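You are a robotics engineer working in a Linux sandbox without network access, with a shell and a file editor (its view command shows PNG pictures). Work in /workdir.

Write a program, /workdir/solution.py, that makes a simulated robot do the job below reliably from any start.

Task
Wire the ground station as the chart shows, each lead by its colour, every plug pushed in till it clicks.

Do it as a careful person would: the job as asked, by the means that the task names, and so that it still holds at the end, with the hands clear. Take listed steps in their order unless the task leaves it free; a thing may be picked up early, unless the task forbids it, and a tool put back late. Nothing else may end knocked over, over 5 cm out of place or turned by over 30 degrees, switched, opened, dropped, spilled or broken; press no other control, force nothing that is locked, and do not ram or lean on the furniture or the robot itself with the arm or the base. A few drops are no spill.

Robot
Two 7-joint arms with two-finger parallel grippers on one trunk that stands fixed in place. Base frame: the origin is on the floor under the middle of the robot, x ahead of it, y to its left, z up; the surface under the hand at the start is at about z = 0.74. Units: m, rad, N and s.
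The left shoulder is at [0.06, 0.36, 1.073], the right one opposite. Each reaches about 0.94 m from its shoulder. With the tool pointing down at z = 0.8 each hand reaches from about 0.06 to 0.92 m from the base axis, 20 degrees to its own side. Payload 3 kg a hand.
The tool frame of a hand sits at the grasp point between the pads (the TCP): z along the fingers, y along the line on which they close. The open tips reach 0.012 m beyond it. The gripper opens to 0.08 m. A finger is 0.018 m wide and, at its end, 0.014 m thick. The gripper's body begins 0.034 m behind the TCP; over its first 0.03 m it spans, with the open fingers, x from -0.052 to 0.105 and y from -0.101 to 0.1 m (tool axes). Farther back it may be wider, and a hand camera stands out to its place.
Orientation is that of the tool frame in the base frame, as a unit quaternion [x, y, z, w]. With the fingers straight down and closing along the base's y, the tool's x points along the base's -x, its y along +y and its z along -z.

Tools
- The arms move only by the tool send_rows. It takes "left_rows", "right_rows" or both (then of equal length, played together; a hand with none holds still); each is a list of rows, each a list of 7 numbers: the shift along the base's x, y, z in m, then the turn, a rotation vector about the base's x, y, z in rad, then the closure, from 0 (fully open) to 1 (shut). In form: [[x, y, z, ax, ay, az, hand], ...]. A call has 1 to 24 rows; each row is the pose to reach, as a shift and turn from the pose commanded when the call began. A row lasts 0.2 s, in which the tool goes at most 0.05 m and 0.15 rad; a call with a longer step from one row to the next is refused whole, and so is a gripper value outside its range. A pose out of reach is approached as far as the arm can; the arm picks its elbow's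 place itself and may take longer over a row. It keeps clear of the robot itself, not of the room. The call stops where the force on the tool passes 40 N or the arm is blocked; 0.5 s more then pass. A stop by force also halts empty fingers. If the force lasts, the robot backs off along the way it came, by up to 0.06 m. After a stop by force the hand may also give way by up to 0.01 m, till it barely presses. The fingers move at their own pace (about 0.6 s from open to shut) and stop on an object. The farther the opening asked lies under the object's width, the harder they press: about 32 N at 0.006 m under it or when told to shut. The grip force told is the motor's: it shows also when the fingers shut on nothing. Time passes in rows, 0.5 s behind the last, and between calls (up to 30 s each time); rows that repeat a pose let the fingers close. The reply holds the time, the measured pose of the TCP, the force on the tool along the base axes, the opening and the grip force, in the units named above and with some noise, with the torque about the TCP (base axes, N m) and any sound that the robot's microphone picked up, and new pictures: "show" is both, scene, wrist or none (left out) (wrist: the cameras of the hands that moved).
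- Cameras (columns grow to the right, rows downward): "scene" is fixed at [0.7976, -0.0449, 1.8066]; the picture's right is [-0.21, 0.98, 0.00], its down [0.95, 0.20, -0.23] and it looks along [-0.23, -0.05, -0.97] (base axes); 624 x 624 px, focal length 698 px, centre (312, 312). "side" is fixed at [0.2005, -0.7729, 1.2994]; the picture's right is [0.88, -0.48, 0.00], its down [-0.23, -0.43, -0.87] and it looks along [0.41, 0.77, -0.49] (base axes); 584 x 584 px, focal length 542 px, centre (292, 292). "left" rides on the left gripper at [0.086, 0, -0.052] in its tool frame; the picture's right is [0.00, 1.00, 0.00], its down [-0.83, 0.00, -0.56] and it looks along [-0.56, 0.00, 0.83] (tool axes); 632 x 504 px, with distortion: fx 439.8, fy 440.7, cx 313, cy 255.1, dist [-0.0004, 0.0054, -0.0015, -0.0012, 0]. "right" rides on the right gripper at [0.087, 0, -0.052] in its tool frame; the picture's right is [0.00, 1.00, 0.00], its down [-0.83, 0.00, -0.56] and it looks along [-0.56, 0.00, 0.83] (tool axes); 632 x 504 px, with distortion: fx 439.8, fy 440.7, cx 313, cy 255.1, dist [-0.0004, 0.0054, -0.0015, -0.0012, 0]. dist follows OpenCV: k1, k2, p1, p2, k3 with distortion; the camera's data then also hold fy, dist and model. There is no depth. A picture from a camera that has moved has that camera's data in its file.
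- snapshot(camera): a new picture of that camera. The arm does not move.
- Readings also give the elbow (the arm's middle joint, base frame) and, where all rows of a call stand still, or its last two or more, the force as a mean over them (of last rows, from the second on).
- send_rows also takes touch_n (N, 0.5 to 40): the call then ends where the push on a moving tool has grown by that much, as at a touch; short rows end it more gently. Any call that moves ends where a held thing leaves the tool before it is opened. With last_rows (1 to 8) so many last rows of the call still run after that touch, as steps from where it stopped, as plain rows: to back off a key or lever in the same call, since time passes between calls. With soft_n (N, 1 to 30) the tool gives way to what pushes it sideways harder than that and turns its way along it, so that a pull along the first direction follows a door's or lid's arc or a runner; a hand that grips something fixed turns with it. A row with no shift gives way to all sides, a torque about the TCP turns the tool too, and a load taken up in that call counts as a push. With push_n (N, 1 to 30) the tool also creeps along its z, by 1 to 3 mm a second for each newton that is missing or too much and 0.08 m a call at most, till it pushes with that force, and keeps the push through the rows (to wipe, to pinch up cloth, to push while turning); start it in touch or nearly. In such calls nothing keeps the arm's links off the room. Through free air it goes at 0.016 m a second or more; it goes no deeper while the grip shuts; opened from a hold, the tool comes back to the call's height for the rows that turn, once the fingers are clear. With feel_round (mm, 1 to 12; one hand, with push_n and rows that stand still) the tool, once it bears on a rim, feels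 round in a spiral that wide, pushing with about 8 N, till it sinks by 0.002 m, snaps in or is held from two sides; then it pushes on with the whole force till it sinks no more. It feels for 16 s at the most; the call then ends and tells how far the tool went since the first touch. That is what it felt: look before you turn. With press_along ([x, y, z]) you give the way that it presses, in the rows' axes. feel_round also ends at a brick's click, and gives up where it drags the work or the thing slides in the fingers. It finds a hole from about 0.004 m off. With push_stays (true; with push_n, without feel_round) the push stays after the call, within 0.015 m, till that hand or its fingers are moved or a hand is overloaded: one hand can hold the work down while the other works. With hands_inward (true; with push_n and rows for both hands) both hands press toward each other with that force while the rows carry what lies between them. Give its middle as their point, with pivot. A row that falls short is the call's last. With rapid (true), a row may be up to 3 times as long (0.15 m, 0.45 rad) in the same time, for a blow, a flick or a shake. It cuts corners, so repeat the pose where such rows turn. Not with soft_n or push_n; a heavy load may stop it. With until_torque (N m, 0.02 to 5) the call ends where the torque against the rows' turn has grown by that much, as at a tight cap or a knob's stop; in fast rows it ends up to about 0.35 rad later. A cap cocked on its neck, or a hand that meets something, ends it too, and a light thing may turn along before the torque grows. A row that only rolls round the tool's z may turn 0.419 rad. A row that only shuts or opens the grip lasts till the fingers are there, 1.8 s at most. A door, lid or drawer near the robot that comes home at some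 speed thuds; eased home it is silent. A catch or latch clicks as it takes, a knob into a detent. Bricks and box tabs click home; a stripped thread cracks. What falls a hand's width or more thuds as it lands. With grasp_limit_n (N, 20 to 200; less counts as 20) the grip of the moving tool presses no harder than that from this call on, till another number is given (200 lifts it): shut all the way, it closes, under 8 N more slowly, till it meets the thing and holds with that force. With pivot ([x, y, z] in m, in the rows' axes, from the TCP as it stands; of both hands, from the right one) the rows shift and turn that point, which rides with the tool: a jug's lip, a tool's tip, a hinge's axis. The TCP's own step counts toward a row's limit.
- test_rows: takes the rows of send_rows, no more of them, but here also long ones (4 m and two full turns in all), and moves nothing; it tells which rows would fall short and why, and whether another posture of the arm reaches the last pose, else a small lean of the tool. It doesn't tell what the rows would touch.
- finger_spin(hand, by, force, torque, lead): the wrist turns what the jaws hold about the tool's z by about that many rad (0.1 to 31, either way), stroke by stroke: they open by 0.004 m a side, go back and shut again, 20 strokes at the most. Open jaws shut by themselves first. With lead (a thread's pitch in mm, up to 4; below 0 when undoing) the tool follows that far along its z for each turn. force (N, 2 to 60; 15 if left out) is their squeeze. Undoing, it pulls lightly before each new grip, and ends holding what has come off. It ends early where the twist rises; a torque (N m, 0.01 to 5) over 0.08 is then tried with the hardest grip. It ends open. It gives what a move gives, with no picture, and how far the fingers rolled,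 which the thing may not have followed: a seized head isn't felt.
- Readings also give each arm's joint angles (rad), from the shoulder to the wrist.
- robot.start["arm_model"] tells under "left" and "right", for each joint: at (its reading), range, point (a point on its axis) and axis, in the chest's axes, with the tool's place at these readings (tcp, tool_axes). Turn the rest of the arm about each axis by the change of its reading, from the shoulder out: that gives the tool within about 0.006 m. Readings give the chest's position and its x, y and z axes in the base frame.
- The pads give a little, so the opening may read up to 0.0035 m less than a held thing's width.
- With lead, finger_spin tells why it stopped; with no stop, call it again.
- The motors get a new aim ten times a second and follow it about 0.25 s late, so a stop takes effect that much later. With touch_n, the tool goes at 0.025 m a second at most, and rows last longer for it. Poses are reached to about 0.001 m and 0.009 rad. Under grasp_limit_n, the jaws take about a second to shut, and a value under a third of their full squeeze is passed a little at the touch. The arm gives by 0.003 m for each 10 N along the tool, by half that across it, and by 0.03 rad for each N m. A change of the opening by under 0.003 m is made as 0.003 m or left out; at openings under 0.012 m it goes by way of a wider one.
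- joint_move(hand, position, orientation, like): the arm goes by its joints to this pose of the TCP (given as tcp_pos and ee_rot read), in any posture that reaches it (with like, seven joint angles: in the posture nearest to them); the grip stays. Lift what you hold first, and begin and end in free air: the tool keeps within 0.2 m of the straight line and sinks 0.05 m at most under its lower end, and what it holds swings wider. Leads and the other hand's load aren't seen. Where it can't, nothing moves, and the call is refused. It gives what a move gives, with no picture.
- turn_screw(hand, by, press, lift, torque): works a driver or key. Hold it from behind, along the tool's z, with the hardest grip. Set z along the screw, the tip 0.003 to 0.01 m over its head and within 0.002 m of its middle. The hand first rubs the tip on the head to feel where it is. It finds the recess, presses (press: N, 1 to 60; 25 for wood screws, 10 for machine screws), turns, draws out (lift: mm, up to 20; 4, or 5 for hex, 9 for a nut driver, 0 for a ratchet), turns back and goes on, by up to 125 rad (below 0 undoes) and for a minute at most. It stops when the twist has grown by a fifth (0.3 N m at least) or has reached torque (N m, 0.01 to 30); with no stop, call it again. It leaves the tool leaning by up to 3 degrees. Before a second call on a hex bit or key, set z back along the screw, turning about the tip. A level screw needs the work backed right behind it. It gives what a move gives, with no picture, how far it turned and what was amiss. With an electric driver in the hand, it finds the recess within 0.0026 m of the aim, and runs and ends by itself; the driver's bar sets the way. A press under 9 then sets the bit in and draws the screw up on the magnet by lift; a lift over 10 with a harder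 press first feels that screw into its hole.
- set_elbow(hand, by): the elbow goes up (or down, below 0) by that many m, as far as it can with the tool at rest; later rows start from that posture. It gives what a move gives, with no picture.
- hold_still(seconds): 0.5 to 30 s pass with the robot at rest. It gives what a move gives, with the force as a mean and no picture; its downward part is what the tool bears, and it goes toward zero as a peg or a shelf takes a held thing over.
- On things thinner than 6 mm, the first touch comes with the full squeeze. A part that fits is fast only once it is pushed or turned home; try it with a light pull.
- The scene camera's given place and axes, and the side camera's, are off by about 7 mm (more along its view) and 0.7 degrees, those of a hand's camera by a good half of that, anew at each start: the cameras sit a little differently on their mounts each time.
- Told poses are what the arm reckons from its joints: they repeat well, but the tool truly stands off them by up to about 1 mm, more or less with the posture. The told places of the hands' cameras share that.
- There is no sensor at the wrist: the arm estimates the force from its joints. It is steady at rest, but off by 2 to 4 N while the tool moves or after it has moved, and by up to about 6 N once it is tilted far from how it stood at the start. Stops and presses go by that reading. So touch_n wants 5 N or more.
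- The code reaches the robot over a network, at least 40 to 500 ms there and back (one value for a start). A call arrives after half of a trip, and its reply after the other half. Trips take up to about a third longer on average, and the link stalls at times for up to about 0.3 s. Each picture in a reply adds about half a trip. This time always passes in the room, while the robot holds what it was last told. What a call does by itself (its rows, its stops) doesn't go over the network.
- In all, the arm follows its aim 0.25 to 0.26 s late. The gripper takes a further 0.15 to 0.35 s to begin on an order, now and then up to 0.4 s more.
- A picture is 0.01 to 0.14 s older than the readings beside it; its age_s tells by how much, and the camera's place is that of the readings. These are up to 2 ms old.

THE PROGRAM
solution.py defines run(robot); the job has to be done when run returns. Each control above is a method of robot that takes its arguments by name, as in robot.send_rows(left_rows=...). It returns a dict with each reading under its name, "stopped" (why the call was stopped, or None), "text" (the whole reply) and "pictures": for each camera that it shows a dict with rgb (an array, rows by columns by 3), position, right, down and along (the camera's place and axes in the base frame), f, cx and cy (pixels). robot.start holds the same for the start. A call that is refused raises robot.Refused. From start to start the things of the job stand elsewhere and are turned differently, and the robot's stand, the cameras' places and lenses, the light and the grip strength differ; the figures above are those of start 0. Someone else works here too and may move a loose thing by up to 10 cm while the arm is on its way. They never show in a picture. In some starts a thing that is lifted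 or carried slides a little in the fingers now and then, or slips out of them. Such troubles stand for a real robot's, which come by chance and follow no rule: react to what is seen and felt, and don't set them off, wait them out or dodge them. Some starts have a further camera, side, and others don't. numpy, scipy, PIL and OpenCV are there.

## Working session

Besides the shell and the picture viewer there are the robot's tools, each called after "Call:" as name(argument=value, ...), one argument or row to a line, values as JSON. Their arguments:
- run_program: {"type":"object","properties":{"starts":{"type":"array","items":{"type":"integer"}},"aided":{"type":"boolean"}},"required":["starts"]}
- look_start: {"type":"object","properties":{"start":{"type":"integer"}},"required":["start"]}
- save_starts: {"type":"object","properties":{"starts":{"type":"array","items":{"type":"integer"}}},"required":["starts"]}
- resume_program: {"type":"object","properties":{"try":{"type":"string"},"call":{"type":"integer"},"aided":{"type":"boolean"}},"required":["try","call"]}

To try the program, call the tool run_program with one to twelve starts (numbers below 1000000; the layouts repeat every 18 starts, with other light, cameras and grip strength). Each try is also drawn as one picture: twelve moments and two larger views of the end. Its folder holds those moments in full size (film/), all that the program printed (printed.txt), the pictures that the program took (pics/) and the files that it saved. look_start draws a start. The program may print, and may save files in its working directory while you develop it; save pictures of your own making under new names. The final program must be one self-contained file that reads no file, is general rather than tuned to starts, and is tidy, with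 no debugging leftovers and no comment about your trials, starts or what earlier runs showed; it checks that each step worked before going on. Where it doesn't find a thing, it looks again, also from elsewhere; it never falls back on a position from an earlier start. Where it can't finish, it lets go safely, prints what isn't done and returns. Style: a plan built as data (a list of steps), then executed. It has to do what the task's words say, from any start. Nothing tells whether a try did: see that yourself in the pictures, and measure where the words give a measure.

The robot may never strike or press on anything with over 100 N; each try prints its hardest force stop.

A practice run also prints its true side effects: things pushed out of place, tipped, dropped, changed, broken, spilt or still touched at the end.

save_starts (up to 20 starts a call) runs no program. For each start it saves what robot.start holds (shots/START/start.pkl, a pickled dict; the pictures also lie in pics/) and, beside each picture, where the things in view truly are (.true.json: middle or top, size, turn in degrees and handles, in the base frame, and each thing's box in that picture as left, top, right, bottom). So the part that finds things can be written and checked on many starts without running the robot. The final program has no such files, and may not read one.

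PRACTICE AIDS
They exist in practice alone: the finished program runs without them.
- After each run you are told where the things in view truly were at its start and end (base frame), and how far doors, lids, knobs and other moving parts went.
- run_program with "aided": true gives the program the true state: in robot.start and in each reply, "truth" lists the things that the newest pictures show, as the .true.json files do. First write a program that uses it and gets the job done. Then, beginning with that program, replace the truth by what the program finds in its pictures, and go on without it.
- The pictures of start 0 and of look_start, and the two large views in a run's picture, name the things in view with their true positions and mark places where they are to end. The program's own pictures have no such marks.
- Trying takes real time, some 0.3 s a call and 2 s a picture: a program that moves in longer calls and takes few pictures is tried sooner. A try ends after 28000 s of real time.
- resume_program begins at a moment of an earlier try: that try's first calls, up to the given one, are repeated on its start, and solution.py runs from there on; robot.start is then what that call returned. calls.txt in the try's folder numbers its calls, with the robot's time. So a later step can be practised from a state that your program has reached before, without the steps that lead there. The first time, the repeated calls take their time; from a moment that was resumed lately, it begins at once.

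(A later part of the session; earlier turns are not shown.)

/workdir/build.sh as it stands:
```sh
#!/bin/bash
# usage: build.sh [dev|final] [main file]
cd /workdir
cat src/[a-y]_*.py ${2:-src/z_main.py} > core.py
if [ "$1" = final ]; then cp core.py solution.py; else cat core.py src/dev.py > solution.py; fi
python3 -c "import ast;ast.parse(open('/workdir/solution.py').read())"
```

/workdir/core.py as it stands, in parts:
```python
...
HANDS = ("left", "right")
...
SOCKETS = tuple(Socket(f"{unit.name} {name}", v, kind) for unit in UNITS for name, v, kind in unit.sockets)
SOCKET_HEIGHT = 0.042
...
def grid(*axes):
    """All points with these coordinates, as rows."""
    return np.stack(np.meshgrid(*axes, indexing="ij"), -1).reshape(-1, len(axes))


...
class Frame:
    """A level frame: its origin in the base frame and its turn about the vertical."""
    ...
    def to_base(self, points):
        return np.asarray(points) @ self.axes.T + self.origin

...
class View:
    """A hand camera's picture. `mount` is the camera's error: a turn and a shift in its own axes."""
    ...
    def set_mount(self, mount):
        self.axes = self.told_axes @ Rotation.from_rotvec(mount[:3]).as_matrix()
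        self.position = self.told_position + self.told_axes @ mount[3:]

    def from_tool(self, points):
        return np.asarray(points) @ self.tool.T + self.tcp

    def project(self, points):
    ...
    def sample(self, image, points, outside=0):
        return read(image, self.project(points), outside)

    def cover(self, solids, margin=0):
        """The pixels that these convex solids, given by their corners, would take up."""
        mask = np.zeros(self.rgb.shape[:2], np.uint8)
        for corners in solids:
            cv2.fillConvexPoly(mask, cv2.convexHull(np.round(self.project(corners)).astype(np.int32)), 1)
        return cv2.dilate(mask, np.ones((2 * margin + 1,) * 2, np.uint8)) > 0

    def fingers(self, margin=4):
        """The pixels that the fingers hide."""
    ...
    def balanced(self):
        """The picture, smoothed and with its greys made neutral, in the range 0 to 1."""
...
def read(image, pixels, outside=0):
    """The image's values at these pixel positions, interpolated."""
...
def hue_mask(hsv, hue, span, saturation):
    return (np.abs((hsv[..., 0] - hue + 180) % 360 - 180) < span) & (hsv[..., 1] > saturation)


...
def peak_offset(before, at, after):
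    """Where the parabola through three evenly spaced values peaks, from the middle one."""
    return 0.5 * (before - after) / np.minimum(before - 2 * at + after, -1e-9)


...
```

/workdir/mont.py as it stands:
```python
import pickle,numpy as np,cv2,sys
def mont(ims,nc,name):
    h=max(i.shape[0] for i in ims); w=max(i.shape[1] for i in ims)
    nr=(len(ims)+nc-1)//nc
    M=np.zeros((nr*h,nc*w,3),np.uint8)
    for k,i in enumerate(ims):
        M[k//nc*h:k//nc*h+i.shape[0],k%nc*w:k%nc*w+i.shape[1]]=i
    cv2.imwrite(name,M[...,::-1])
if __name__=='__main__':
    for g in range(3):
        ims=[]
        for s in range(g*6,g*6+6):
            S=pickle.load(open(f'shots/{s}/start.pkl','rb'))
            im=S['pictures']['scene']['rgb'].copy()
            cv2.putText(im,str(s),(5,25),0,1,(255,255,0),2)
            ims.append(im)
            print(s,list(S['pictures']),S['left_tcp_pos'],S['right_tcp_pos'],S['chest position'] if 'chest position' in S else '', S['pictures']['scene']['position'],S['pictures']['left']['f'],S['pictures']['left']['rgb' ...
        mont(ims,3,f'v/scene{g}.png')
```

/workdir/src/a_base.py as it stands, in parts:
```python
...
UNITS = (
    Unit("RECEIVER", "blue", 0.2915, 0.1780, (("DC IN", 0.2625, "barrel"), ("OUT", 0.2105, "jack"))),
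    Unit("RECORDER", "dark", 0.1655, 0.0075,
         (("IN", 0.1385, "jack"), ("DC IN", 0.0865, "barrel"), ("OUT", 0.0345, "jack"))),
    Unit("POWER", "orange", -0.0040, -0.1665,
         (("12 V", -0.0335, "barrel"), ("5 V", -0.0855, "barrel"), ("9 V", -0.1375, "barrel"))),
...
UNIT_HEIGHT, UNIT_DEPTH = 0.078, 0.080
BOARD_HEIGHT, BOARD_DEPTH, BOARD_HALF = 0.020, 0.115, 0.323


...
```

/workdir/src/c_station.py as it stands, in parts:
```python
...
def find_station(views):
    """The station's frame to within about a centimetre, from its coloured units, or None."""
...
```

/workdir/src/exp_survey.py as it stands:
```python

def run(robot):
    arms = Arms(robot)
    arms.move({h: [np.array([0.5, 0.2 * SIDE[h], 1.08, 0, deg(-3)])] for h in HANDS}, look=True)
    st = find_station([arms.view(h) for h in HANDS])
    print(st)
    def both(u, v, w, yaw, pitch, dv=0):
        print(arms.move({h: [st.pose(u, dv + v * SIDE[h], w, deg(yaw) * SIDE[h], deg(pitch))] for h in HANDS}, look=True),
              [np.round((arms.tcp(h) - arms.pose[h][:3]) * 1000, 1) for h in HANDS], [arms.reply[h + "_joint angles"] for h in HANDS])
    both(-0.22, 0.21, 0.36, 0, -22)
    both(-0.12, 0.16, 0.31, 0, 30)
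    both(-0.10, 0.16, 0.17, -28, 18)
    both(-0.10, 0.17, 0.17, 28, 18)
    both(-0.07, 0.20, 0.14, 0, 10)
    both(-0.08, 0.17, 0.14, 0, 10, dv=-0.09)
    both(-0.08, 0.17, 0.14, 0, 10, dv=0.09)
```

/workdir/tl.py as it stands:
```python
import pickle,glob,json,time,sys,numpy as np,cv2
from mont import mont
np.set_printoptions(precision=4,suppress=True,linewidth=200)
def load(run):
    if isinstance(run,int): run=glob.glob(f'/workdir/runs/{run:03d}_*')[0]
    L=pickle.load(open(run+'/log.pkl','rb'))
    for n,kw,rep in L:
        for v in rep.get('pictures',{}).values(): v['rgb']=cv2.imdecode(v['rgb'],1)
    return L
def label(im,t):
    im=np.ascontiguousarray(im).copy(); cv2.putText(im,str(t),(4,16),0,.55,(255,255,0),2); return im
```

```bash
cd /workdir
cat > src/dev.py <<'E'


import pickle as _pickle, time as _time, builtins as _b
_real_run = run
class _Logged:
    def __init__(s, robot):
        s._r = robot; s.start = robot.start; s.Refused = robot.Refused
        s.log = [("start", {}, s.pack(robot.start))]
    def pack(s, rep):
        rep = dict(rep)
        if "pictures" in rep:
            rep["pictures"] = {c: {**v, "rgb": cv2.imencode(".png", np.asarray(v["rgb"]))[1]} for c, v in rep["pictures"].items()}
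        return rep
    def __getattr__(s, name):
        f = getattr(s._r, name)
        def call(**kw):
            rep = f(**kw)
            s.log.append((name, kw, s.pack(rep)))
            if rep.get("stopped") or rep.get("heard"):
                print("   <", str(rep.get("stopped"))[:110], rep.get("heard"))
            return rep
        return call
def run(robot):
    r = _Logged(robot)
    out = open("trace.txt", "w")
    lines = []
    def p(*a, **k):
        _b.print(f"[{len(r.log)-1} {r.log[-1][2].get('time_s')}]", *a, file=out, flush=True)
        lines.append(" ".join(map(str, a)))
    globals()["print"] = p
    np.set_printoptions(precision=4, suppress=True, linewidth=200)
    t = _time.time()
    try:
        _real_run(r)
    finally:
        _pickle.dump(r.log, open("log.pkl", "wb"))
        _b.print(f"real {_time.time()-t:.0f}s cpu {_time.process_time():.0f}s;", lines[-1][:200] if lines else "")
E
cat >> src/c_station.py <<'E'

def ring_template(kind, offsets):
    """A socket's look, as weights over these offsets from its middle, and the colour mix it shows in."""
    radius = np.hypot(*np.meshgrid(offsets, offsets))
    if kind == "jack":
        shape = np.clip(0.5 + np.minimum(radius - 0.0029, 0.0075 - radius) / 0.0008, 0, 1)
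        return shape, radius < 0.0100, np.array([0.5, 0.5, -1.0])
    return np.exp(-0.5 * ((radius - 0.0037) / 0.0006) ** 2), radius < 0.0066, np.array([0.2, 0.4, 0.4])


def spot_socket(view, station, socket, reach):
    """The pixel at which an empty socket shows, within `reach` of where it is expected, or None."""
    step, half = 0.0003, 34
    count = half + int(reach / step)
    offsets = np.arange(-count, count + 1) * step
    face = station.to_base(grid([0.0], socket.v + offsets, SOCKET_HEIGHT + offsets)).reshape(len(offsets), -1, 3)
    shape, support, mix = ring_template(socket.kind, np.arange(-half, half + 1) * step)
    patch = view.sample(view.rgb @ mix, face)
    match = np.nan_to_num(cv2.matchTemplate(patch, shape.astype(np.float32), cv2.TM_CCOEFF_NORMED,
                                            mask=support.astype(np.float32)), nan=0, posinf=0, neginf=0)
    i, j = np.unravel_index(match.argmax(), match.shape)
    if match[i, j] < 0.75 or min(i, j) == 0 or max(i, j) == len(match) - 1:
        return None
    if view.sample(view.fingers(margin=6), face[i:i + 2 * half, j:j + 2 * half], outside=1).any():
        return None
    return view.project(station.to_base([
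        0.0, socket.v + offsets[i + half] + step * peak_offset(*match[i - 1:i + 2, j]),
        SOCKET_HEIGHT + offsets[j + half] + step * peak_offset(*match[i, j - 1:j + 2])]))


# The two straight borders between a finger's black pad and its white back, in tool axes
# and outward from the pad's face.
PAD_BORDERS = np.array([[[0.0088, 0.0092, -0.0035], [0.0088, 0.0092, 0.0085]],
                        [[0.0075, 0.0078, -0.0058], [-0.0065, 0.0078, -0.0058]]])


def pad_borders(view):
    """The ends of the fingers' four borders in the picture, as they are expected."""
    ends = [(PAD_BORDERS + [0, view.opening / 2, 0]) * [1, side, 1] for side in (1, -1)]
    return view.project(view.from_tool(np.concatenate(ends)))


def outward_normals(ends):
    along = ends[:, 1] - ends[:, 0]
    normals = np.column_stack([along[:, 1], -along[:, 0]]) / np.linalg.norm(along, axis=1)[:, None]
    return normals * (np.sign(normals[:, 0]) * [1, 1, -1, -1])[:, None]


def spot_pad_borders(view):
    """Points on the fingers' four borders as the picture shows them, or None."""
    image = np.log(cv2.GaussianBlur(view.rgb.mean(axis=2).astype(np.float32), (0, 0), 0.8) + 20)
    ends = pad_borders(view)
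    normals = outward_normals(ends)[:, None]
    points = ends[:, :1] + np.linspace(0, 1, 12)[:, None] * (ends[:, 1:] - ends[:, :1])
    shifts = grid(*[np.arange(-60, 61, 1.5)] * 2)[:, None, None]
    for finger in (slice(0, 2), slice(2, 4)):
        moved = points[finger] + shifts
        rise = read(image, moved + 2.5 * normals[finger], 9) - read(image, moved - 2.5 * normals[finger], 9)
        total = np.where(np.abs(rise) < 3, rise, 0).mean(axis=2).min(axis=1)
        if total.max() < 0.35:
            return None
        points[finger] += shifts[total.argmax()]
    steps = np.arange(-5, 5.1, 0.5)
    profile = np.exp(read(image, points[:, :, None] + steps[:, None] * normals[:, :, None]))
    rise = profile[..., 2:] - profile[..., :-2]
    weight = np.maximum(rise - 0.4 * rise.max(axis=2, keepdims=True), 1e-6)
    return points + ((weight @ steps[1:-1]) / weight.sum(axis=2))[..., None] * normals


def border_misses(view, points):
    ends = pad_borders(view)
    return ((points - ends[:, :1]) * outward_normals(ends)[:, None]).sum(axis=2).ravel()


def calibrate(views, station):
    """Fit one camera's mount, and the station as that arm reckons it, to its pictures of sockets and fingers."""
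    borders = [(view, points) for view in views if (points := spot_pad_borders(view)) is not None]
    centres = np.array([[0.0, socket.v, SOCKET_HEIGHT] for socket in SOCKETS])
    prior = np.array([0, 0, 0, 0, 0, 0, *station.origin, station.yaw])
    spread = np.array([0.008, 0.008, 0.008, 0.005, 0.005, 0.005, 0.02, 0.02, 0.004, 0.03])

    def apply(values):
        for view in views:
            view.set_mount(values[:6])
        return Frame(values[6:9], values[9])

    def misses(values, sightings):
        frame = apply(values)
        return np.concatenate([(values - prior) / spread]
                              + [border_misses(view, points) * 0.7 for view, points in borders]
                              + [(view.project(frame.to_base(centres[i])) - pixel) * 1.2
                                 for view, i, pixel in sightings])

    values, sightings = prior, []
    for reach in (0.016, 0.004, 0.002, None):
        values = least_squares(misses, values, x_scale=spread, loss="soft_l1", args=(sightings,)).x
        frame = apply(values)
        if reach:
            sightings = [(view, i, pixel) for view in views for i, socket in enumerate(SOCKETS)
                         if (pixel := spot_socket(view, frame, socket, reach)) is not None]
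    good = [i for view, i, pixel in sightings
            if np.linalg.norm(view.project(frame.to_base(centres[i])) - pixel) < 2.5]
    if len(good) < 10 or len(set(good)) < 5 or len(borders) < 2:
        return None
    return values[:6], frame, sightings, borders

E
./build.sh dev src/exp_survey.py; cat > t2.py <<'E'
from tl import *
from core import *
D={}
for s in [1,2,3,4,7,9,10,13,15,17]:
    L=load(f'runs/005_start{s}')
    st=find_station([View(L[1][2],h,np.zeros(6)) for h in HANDS])
    for h in HANDS:
        V=[View(L[i][2],h,np.zeros(6)) for i in range(3,9)]
        t=time.time();r=calibrate(V,st)
        if r is None: print(s,h,'fail');continue
        m,f,si,bo=r
        e=np.array([v.project(f.to_base([0,SOCKETS[i].v,.042]))-p for v,i,p in si]); b=np.array([border_misses(v,p).reshape(4,-1).mean(1) for v,p in bo])
        print(s,h[0],np.round(m*1000,1),f.origin,round(np.degrees(f.yaw),2),len(si),len(bo),e.std(0).round(2),b.mean(0).round(2),round(time.time()-t,1))
        for v in V: v.rgb=None
        D[s,h]=(V,r)
pickle.dump(D,open('cal.pkl','wb'))
E
python3 t2.py
```

```text
1 l [-5.7  1.7  5.8  1.6  1.5 -0.4] [0.64   0.1084 0.74  ] -0.02 28 6 [0.3  0.34] [-0.07  0.08 -0.03 -0.07] 1.3
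1 r [ 2.5 -6.6  6.8 -4.2  3.2 -1. ] [0.6397 0.1086 0.7396] 0.0 28 6 [0.34 0.17] [-0.07 -0.18  0.32  0.15] 1.3
2 l [-0.5  9.4  2.   0.9  0.8 -5.8] [0.5894 0.008  0.7402] -0.03 29 6 [0.45 0.31] [-0.04  0.05  0.02 -0.09] 1.2
2 r [ 0.9  1.8  2.8 -0.4  0.2  2.7] [0.5899 0.0086 0.74  ] 0.0 29 6 [0.33 0.45] [ 0.11  0.09 -0.22 -0.08] 1.2
3 l [ 4.1  3.6  6.6  0.8 -2.3  5.5] [0.7392 0.0087 0.74  ] -0.07 29 4 [0.33 0.35] [-0.    0.01 -0.03  0.06] 1.2
3 r [-1.9  2.1  7.4  0.7 -2.3  2.3] [0.7387 0.0082 0.7394] 0.01 29 6 [0.48 0.37] [-0.13 -0.12 -0.    0.26] 1.2
4 l [ 0.2  9.2 -3.6  3.5 -0.6 -6.2] [0.59   0.109  0.7398] 0.08 30 6 [0.35 0.16] [-0.18  0.1   0.07 -0.19] 1.1
4 r [ 1.3 -1.2  3.2 -3.2 -1.7  1.4] [0.5898 0.1085 0.7397] -0.06 29 6 [0.35 0.26] [ 0.03  0.35 -0.01  0.09] 1.1
7 l [-9.  -4.4  3.5 -1.4 -1.6  1.5] [0.6406 0.0586 0.7406] 0.1 29 6 [0.39 0.27] [-0.1   0.    0.2  -0.05] 1.2
7 r [ 3.7  5.1 -0.5  1.6 -1.3 -0.5] [0.6395 0.0587 0.7398] 0.08 28 6 [0.36 0.4 ] [ 0.1  -0.15 -0.01  0.2 ] 1.2
9 l [ 7.4  3.9 -4.7  2.3 -0.1  3.9] [0.6402 0.0586 0.7398] 0.01 29 6 [0.45 0.22] [-0.12  0.01  0.15 -0.15] 1.2
9 r [ 5.5  8.7 -4.6  0.7 -0.6 -1.4] [0.6397 0.0586 0.7397] -0.08 29 6 [0.33 0.3 ] [-0.01  0.05 -0.07 -0.01] 1.2
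10 l [ 1.6  1.5 -2.8 -0.3  0.3  3.8] [ 0.6399 -0.0913  0.7399] -0.05 28 6 [0.17 0.21] [-0.2  -0.23  0.12 -0.1 ] 1.1
10 r [ 1.6 -6.3  3.6 -0.7  2.4  2. ] [ 0.6408 -0.0922  0.7393] -0.07 29 6 [0.62 0.46] [ 0.06 -0.23 -0.09 -0.14] 1.1
13 l [-2.8 -1.1  0.7 -2.  -1.2  0.4] [ 0.6903 -0.0411  0.7396] 0.08 29 6 [0.97 0.6 ] [-0.06  0.03  0.04 -0.16] 1.2
13 r [3.1 0.4 1.2 4.9 2.8 0. ] [ 0.6908 -0.0416  0.7398] -0.22 29 6 [0.53 0.89] [-0.12  0.11  0.2  -0.08] 1.1
15 l [ 1.1  1.4 -2.9 -0.6  0.9  0.9] [0.6403 0.0088 0.7397] 0.08 29 6 [0.26 0.28] [-0.07  0.03  0.11 -0.04] 1.2
15 r [ 2.7 -1.5  0.4  4.1  0.8  8.2] [0.6397 0.0084 0.7391] 0.0 28 6 [0.27 0.36] [ 0.08 -0.2  -0.2   0.21] 1.2
17 l [ 5.2  1.6 -4.  -0.7 -1.7 -7.3] [ 0.5385 -0.0925  0.7395] -0.16 30 6 [0.39 0.35] [ 0.01 -0.06 -0.11  0.02] 1.2
17 r [ 3.7  4.3  4.5  0.8 -0.9  2.6] [ 0.5404 -0.0915  0.7403] -0.03 29 6 [0.38 0.31] [ 0.03 -0.18  0.    0.06] 1.2/workdir/core.py:286: RuntimeWarning: invalid value encountered in divide
  normals = np.column_stack([along[:, 1], -along[:, 0]]) / np.linalg.norm(along, axis=1)[:, None]
```

```bash
cd /workdir; cat > m3.py <<'E'
from tl import *
ims=[]
for s in [1,13,15]:
    L=load(f'runs/005_start{s}')
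    for i in (2,3):
        for h in ('left','right'):
            ims.append(cv2.resize(L[i][2]['pictures'][h]['rgb'][::-1,::-1],None,fx=.75,fy=.75,interpolation=cv2.INTER_AREA))
mont(ims,4,'v/w.png')
E
python3 m3.py
```

```text
(no output)
```

View /workdir/v/w.png

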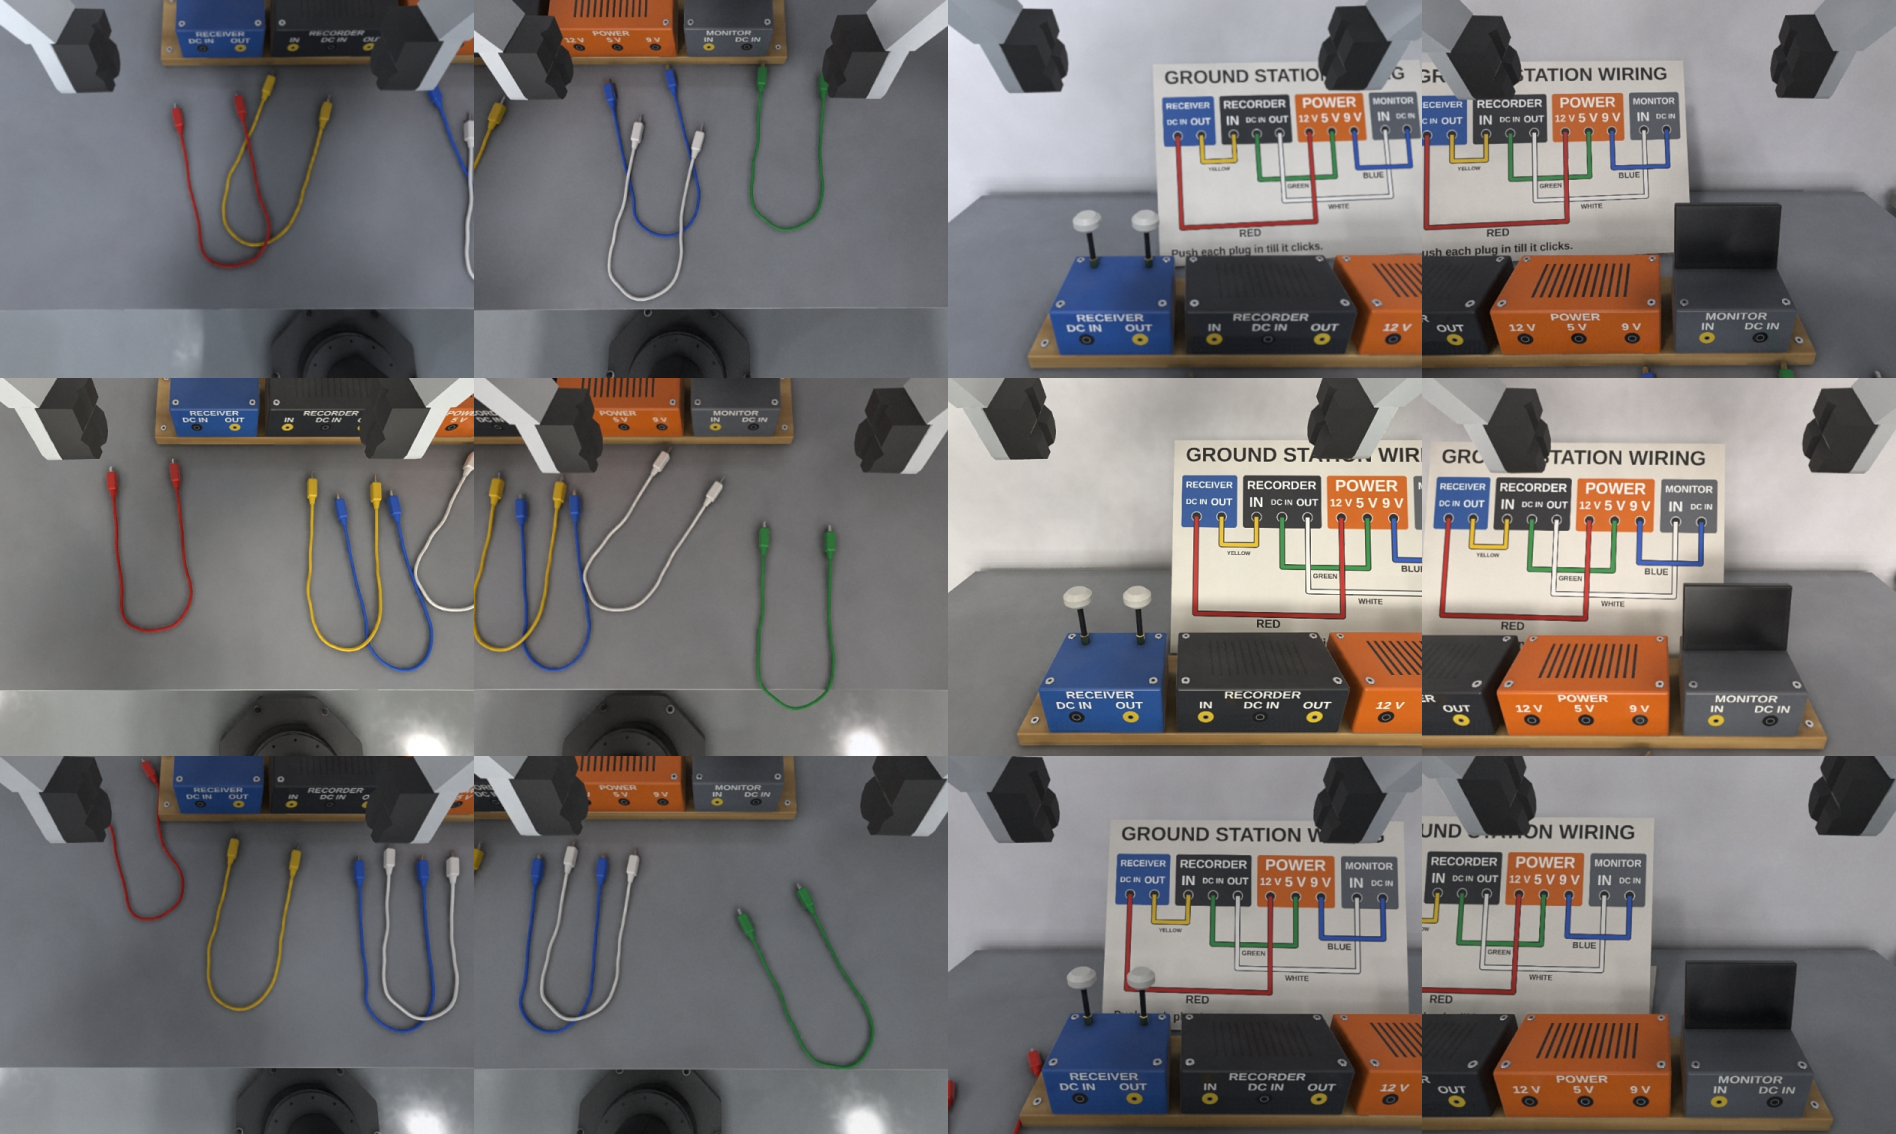

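```bash
cd /workdir; python3 - <<'E'
s=open('src/c_station.py').read()
i=s.index('def calibrate')
s=s[:i]+'''def calibrate(views, station):
    """Fit one camera's mount, and the station as that arm reckons it, to its pictures of sockets and fingers."""
    borders = [(view, points) for view in views if (points := spot_pad_borders(view)) is not None]
    centres = np.array([[0.0, socket.v, SOCKET_HEIGHT] for socket in SOCKETS])
    prior = np.array([0, 0, 0, 0, 0, 0, *station.origin, station.yaw])
    spread = np.array([0.008, 0.008, 0.008, 0.005, 0.005, 0.005, 0.02, 0.02, 0.004, 0.03])

    def apply(change):
        values = prior + spread * change
        for view in views:
            view.set_mount(values[:6])
        return values[:6], Frame(values[6:9], values[9])

    def misses(change, sightings):
        _, frame = apply(change)
        return np.concatenate([change] + [0.7 * border_misses(view, points) for view, points in borders]
                              + [1.2 * (view.project(frame.to_base(centres[i])) - pixel)
                                 for view, i, pixel in sightings])

    change, sightings = np.zeros(len(prior)), []
    for reach in (0.016, 0.004, 0.002, None):
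        change = least_squares(misses, change, loss="soft_l1", args=(sightings,)).x
        mount, frame = apply(change)
        if reach:
            sightings = [(view, i, pixel) for view in views for i, socket in enumerate(SOCKETS)
                         if (pixel := spot_socket(view, frame, socket, reach)) is not None]
    good = [i for view, i, pixel in sightings
            if np.linalg.norm(view.project(frame.to_base(centres[i])) - pixel) < 3]
    return (mount, frame) if len(good) >= 10 and len(set(good)) >= 5 and len(borders) >= 2 else None

'''
open('src/c_station.py','w').write(s)
s=open('src/a_base.py').read()
s=s.replace('''BOARD_HEIGHT, BOARD_DEPTH, BOARD_HALF = 0.020, 0.115, 0.323
''','''BOARD_HEIGHT = 0.020
# What stands in a hand's way, as (lowest, highest) corners: the board, the units, the aerials and the screen.
STATION_BOXES = np.array([[[-0.002, -0.323, 0.0], [0.120, 0.323, BOARD_HEIGHT]],
                          [[0.0, -0.294, 0.0], [UNIT_DEPTH, 0.292, UNIT_HEIGHT]],
                          [[0.044, 0.188, 0.0], [0.078, 0.282, 0.152]],
                          [[0.052, -0.294, 0.0], [0.085, -0.179, 0.155]]])

# The leads' colours, each with its hue and the span around it in degrees; white is told by its brightness.
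HUES = {"red": (358, 13), "yellow": (49, 9), "green": (132, 35), "blue": (224, 20)}
COLOURS = (*HUES, "white")
''')
open('src/a_base.py','w').write(s)
E
cat > src/d_chart.py <<'E'

# ---------------------------------------------------------------- chart

def chart_blocks(view, station, hsv):
    """The chart's unit blocks that show whole, each as its colour and its corners (lower two first, left first)."""
    paper = cv2.dilate(hsv[..., 2], np.ones((61, 61), np.uint8))
    ink = (hsv[..., 2] < 0.74 * paper) | (hsv[..., 1] > 0.35)
    _, labels, stats, _ = cv2.connectedComponentsWithStats((~ink).astype(np.uint8), connectivity=4)
    ink |= (stats[:, cv2.CC_STAT_AREA] < 350)[labels]
    hidden = view.fingers() | view.cover([station.to_base(grid(*box.T)) for box in STATION_BOXES])
    hidden[[0, -1]] = hidden[:, [0, -1]] = True
    solid = cv2.morphologyEx((ink & ~hidden).astype(np.uint8), cv2.MORPH_OPEN, np.ones((15, 15), np.uint8))
    near_hidden = cv2.dilate(hidden.astype(np.uint8), np.ones((5, 5), np.uint8))
    for contour in cv2.findContours(solid, cv2.RETR_EXTERNAL, cv2.CHAIN_APPROX_NONE)[0]:
        outline = contour[:, 0].astype(float)
        if not 1500 < cv2.contourArea(contour) < 25000 or read(near_hidden, outline).any():
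            continue
        # The hand cameras' pictures stand on their heads: columns grow to the left, rows upward.
        corners = outline[(outline @ np.array([[1, -1], [-1, -1], [1, 1], [-1, 1]]).T).argmax(axis=0)]
        weights = grid(*[np.linspace(0.05, 0.95, 12)] * 2)
        hue, saturation, _ = np.median(read(hsv, np.round(block_points(corners, weights))), axis=0)
        yield "dark" if saturation < 0.4 else "blue" if 190 < hue < 250 else "orange", corners


def block_points(corners, places):
    """Pixels for places given as shares of a block's width and height, from its lower left corner."""
    x, y = places[..., :1], places[..., 1:]
    return (corners[0] * (1 - x) + corners[1] * x) * (1 - y) + (corners[2] * (1 - x) + corners[3] * x) * y


def wires_below(image, corners, count):
    """The colours of `count` evenly spaced wires that leave a block at its foot, or None."""
    colours = []
    for port in range(count):
        places = grid((port + np.linspace(0.05, 0.95, 46)) / count, np.linspace(-0.24, -0.10, 6)).reshape(46, 6, 2)
        strip = read(image, block_points(corners, places)).mean(axis=1)
        hsv = cv2.cvtColor(strip[None], cv2.COLOR_RGB2HSV)[0]
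        shade = strip.mean(axis=1) / np.median(strip.mean(axis=1))
        marked = np.flatnonzero((shade < 0.88) | (hsv[:, 1] > 0.35))
        if len(marked) < 2 or marked[0] < 8 or marked[-1] > 37 or marked[-1] - marked[0] < 4:
            return None
        counts = {colour: hue_mask(hsv, hue, span + 8, 0.35).sum() for colour, (hue, span) in HUES.items()}
        colour = max(counts, key=counts.get)
        if counts[colour] < 3:
            colour = "white"
            if shade[marked[0]:marked[-1]].max() < 0.9:
                return None
        colours.append(colour)
    return tuple(colours)


def read_chart(views, station):
    """The lead colour that the chart gives each socket, or None if it can't be read in full."""
    readings = {unit: [] for unit in UNITS}
    for view in views:
        image = view.balanced()
        for colour, corners in chart_blocks(view, station, cv2.cvtColor(image, cv2.COLOR_RGB2HSV)):
            for unit in UNITS:
                if unit.colour == colour and (wires := wires_below(image, corners, len(unit.sockets))):
                    readings[unit].append(wires)
    if not all(readings.values()):
        return None
    colours = [colour for found in readings.values() for colour in max(found, key=found.count)]
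    wiring = dict(zip(SOCKETS, colours))
    kinds = [[socket.kind for socket in SOCKETS if wiring[socket] == colour] for colour in set(colours)]
    return wiring if all(len(pair) == 2 and pair[0] == pair[1] for pair in kinds) else None

E
./build.sh dev src/exp_survey.py; cat > t2.py <<'E'
from tl import *
from core import *
D={}
for s in [1,2,3,4,7,9,10,13,15,17]:
    L=load(f'runs/005_start{s}')
    st=find_station([View(L[1][2],h,np.zeros(6)) for h in HANDS])
    for h in HANDS:
        D[s,h]=calibrate([View(L[i][2],h,np.zeros(6)) for i in range(3,9)],st)
    V=[View(L[3][2],h,D[s,h][0]) for h in HANDS]
    w=read_chart(V,D[s,'left'][1]); print(s,w and ''.join(c[0] for c in w.values()),[[ (c,''.join(x[0] for x in (wires_below(v.balanced(),k,2) or wires_below(v.balanced(),k,3) or '-'))) for c,k in chart_blocks(v,D[s,'left'][1],cv2.cvtColor(v.balanced(),cv2.COLOR_RGB2HSV))] for v in V])
pickle.dump(D,open('cal.pkl','wb'))
C={}
for s in [1,2,3,4,7,9,10,13,15,17]:
    L=load(f'runs/005_start{s}')
    for i in (1,2,3,5,6,7):
      for h in HANDS:
        v=View(L[i][2],h,D[s,h][0]); b=v.balanced(); hsv=cv2.cvtColor(b,cv2.COLOR_RGB2HSV); fg=v.fingers()
        bg=cv2.medianBlur((b.min(2).clip(0,1)*255).astype(np.uint8),101)/255
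        for t in L[i][2]['truth']:
            if 'plug' in t['name']:
                P=np.array(t['centre'])+grid([-.003,0,.003],[-.003,0,.003],[0,.003])
                if v.sample(fg,P,1).any(): continue
                uv=np.round(v.project(P)); x=read(hsv,uv); x[:,0]=(x[:,0]+60)%360-60
                C.setdefault(t['name'],[]).append(np.c_[x,read(b.min(2)/bg,uv)])
        P=D[s,h][1].to_base(grid([-.002],np.linspace(-.3,.3,30),[.005,.01,.017])); P=P[v.sample(fg,P,1)==0]
        if len(P): C.setdefault('wood',[]).append(read(hsv,np.round(v.project(P))))
        P=D[s,h][1].to_base(grid([0],np.linspace(-.16,-.01,10),[.025,.03])); P=P[v.sample(fg,P,1)==0]
        if len(P): C.setdefault('orange',[]).append(read(hsv,np.round(v.project(P))))
        P=D[s,h][1].to_base(grid(np.linspace(-.3,-.01,10),np.linspace(-.5,.5,30),[0])); P=P[v.sample(fg,P,1)==0]
        if len(P): C.setdefault('table',[]).append(read(hsv,np.round(v.project(P))))
for k,v in C.items(): print(k,np.percentile(np.vstack(v),[1,10,50,90,99],axis=0).T.round(2).tolist())
E
python3 t2.py
```

```text
1 None [[('dark', '-'), ('blue', 'ry')], [('dark', 'wb'), ('orange', 'rgb')]]
2 ryygwrgbwb [[('dark', 'ygw'), ('blue', 'ry')], [('dark', 'wb'), ('orange', 'rgb'), ('dark', 'ygw')]]
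3 ryygwrgbwb [[('dark', 'wb'), ('orange', 'rgb'), ('dark', 'ygw'), ('blue', 'ry')], [('dark', 'wb'), ('orange', 'rgb'), ('dark', 'ygw')]]
4 ryygwrgbwb [[('blue', 'ry')], [('dark', 'wb'), ('orange', 'rgb'), ('blue', 'ry'), ('dark', 'ygw')]]
7 ryygwrgbwb [[('blue', 'ry'), ('dark', 'ygw'), ('orange', 'rgb'), ('dark', 'wb')], [('dark', 'ygw'), ('orange', 'rgb'), ('dark', 'wb')]]
9 ryygwrgbwb [[('orange', 'rgb'), ('dark', 'wb'), ('blue', 'ry'), ('dark', 'ygw')], [('orange', 'rgb'), ('dark', 'wb')]]
10 ryygwrgbwb [[('blue', 'ry'), ('dark', 'ygw'), ('orange', 'rgb'), ('dark', 'wb')], [('dark', 'wb'), ('orange', 'rgb')]]
13 ryygwrgbwb [[('blue', 'ry'), ('dark', 'ygw'), ('orange', 'rgb')], [('orange', 'rgb'), ('dark', 'wb'), ('dark', '-')]]
15 ryygwrgbwb [[('blue', 'ry'), ('dark', 'ygw'), ('orange', 'rgb'), ('dark', 'wb')], [('dark', 'ygw'), ('orange', 'rgb'), ('dark', 'wb')]]
17 ryygwrgbwb [[('orange', 'rgb'), ('dark', 'wb'), ('blue', 'ry'), ('dark', 'ygw')], [('dark', 'wb'), ('orange', 'rgb'), ('dark', 'ygw')]]
yellow plug [[42.81, 43.66, 44.75, 45.88, 46.56], [0.68, 0.75, 0.77, 0.8, 0.82], [0.39, 0.45, 0.63, 0.74, 0.9], [0.28, 0.37, 0.44, 0.58, 0.76]]
white plug [[23.64, 28.13, 34.83, 41.46, 50.63], [0.04, 0.06, 0.09, 0.12, 0.14], [0.47, 0.59, 0.69, 0.78, 0.92], [1.29, 1.59, 1.76, 1.93, 2.09]]
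red plug [[1.0, 1.64, 2.4, 3.01, 217.14], [0.65, 0.7, 0.73, 0.76, 0.8], [0.34, 0.4, 0.53, 0.65, 0.77], [0.22, 0.33, 0.41, 0.55, 0.63]]
blue plug [[221.75, 222.54, 223.41, 224.43, 225.8], [0.64, 0.67, 0.69, 0.72, 0.75], [0.36, 0.41, 0.51, 0.59, 0.65], [0.33, 0.42, 0.48, 0.58, 0.7]]
wood [[31.26, 33.03, 34.52, 35.91, 37.51], [0.24, 0.37, 0.49, 0.54, 0.56], [0.23, 0.3, 0.4, 0.52, 0.61]]
orange [[20.18, 21.33, 22.59, 23.75, 24.51], [0.69, 0.77, 0.83, 0.85, 0.88], [0.44, 0.52, 0.58, 0.65, 0.76]]
table [[2.28, 18.16, 194.5, 294.35, 356.6], [0.0, 0.0, 0.02, 0.07, 0.72], [0.2, 0.29, 0.4, 0.5, 0.66]]
green plug [[128.1, 129.27, 130.41, 131.46, 132.87], [0.47, 0.54, 0.58, 0.6, 0.64], [0.27, 0.33, 0.4, 0.48, 0.53], [0.34, 0.43, 0.48, 0.64, 0.84]]
```

```bash
cd /workdir; cat > m3.py <<'E'
from tl import *
from core import *
D=pickle.load(open('cal.pkl','rb'));ims=[]
for s,h in [(1,'left'),(4,'left'),(13,'right')]:
    v=View(load(f'runs/005_start{s}')[3][2],h,D[s,h][0]);station=D[s,h][1]
    hsv=cv2.cvtColor(v.balanced(),cv2.COLOR_RGB2HSV)
    paper = cv2.dilate(hsv[..., 2], np.ones((61, 61), np.uint8))
    ink = (hsv[..., 2] < 0.74 * paper) | (hsv[..., 1] > 0.35)
    hidden = v.fingers() | v.cover([station.to_base(grid(*box.T)) for box in STATION_BOXES])
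    im=v.rgb.copy(); im[ink]//=3; im[hidden,0]=200
    for c,k in chart_blocks(v,station,hsv):
        for p in k: cv2.circle(im,tuple(p.astype(int)),3,(255,0,255),-1)
    ims.append(im[::-1,::-1])
mont(ims,3,'v/w.png')
E
python3 m3.py
```

```text
(no output)
```

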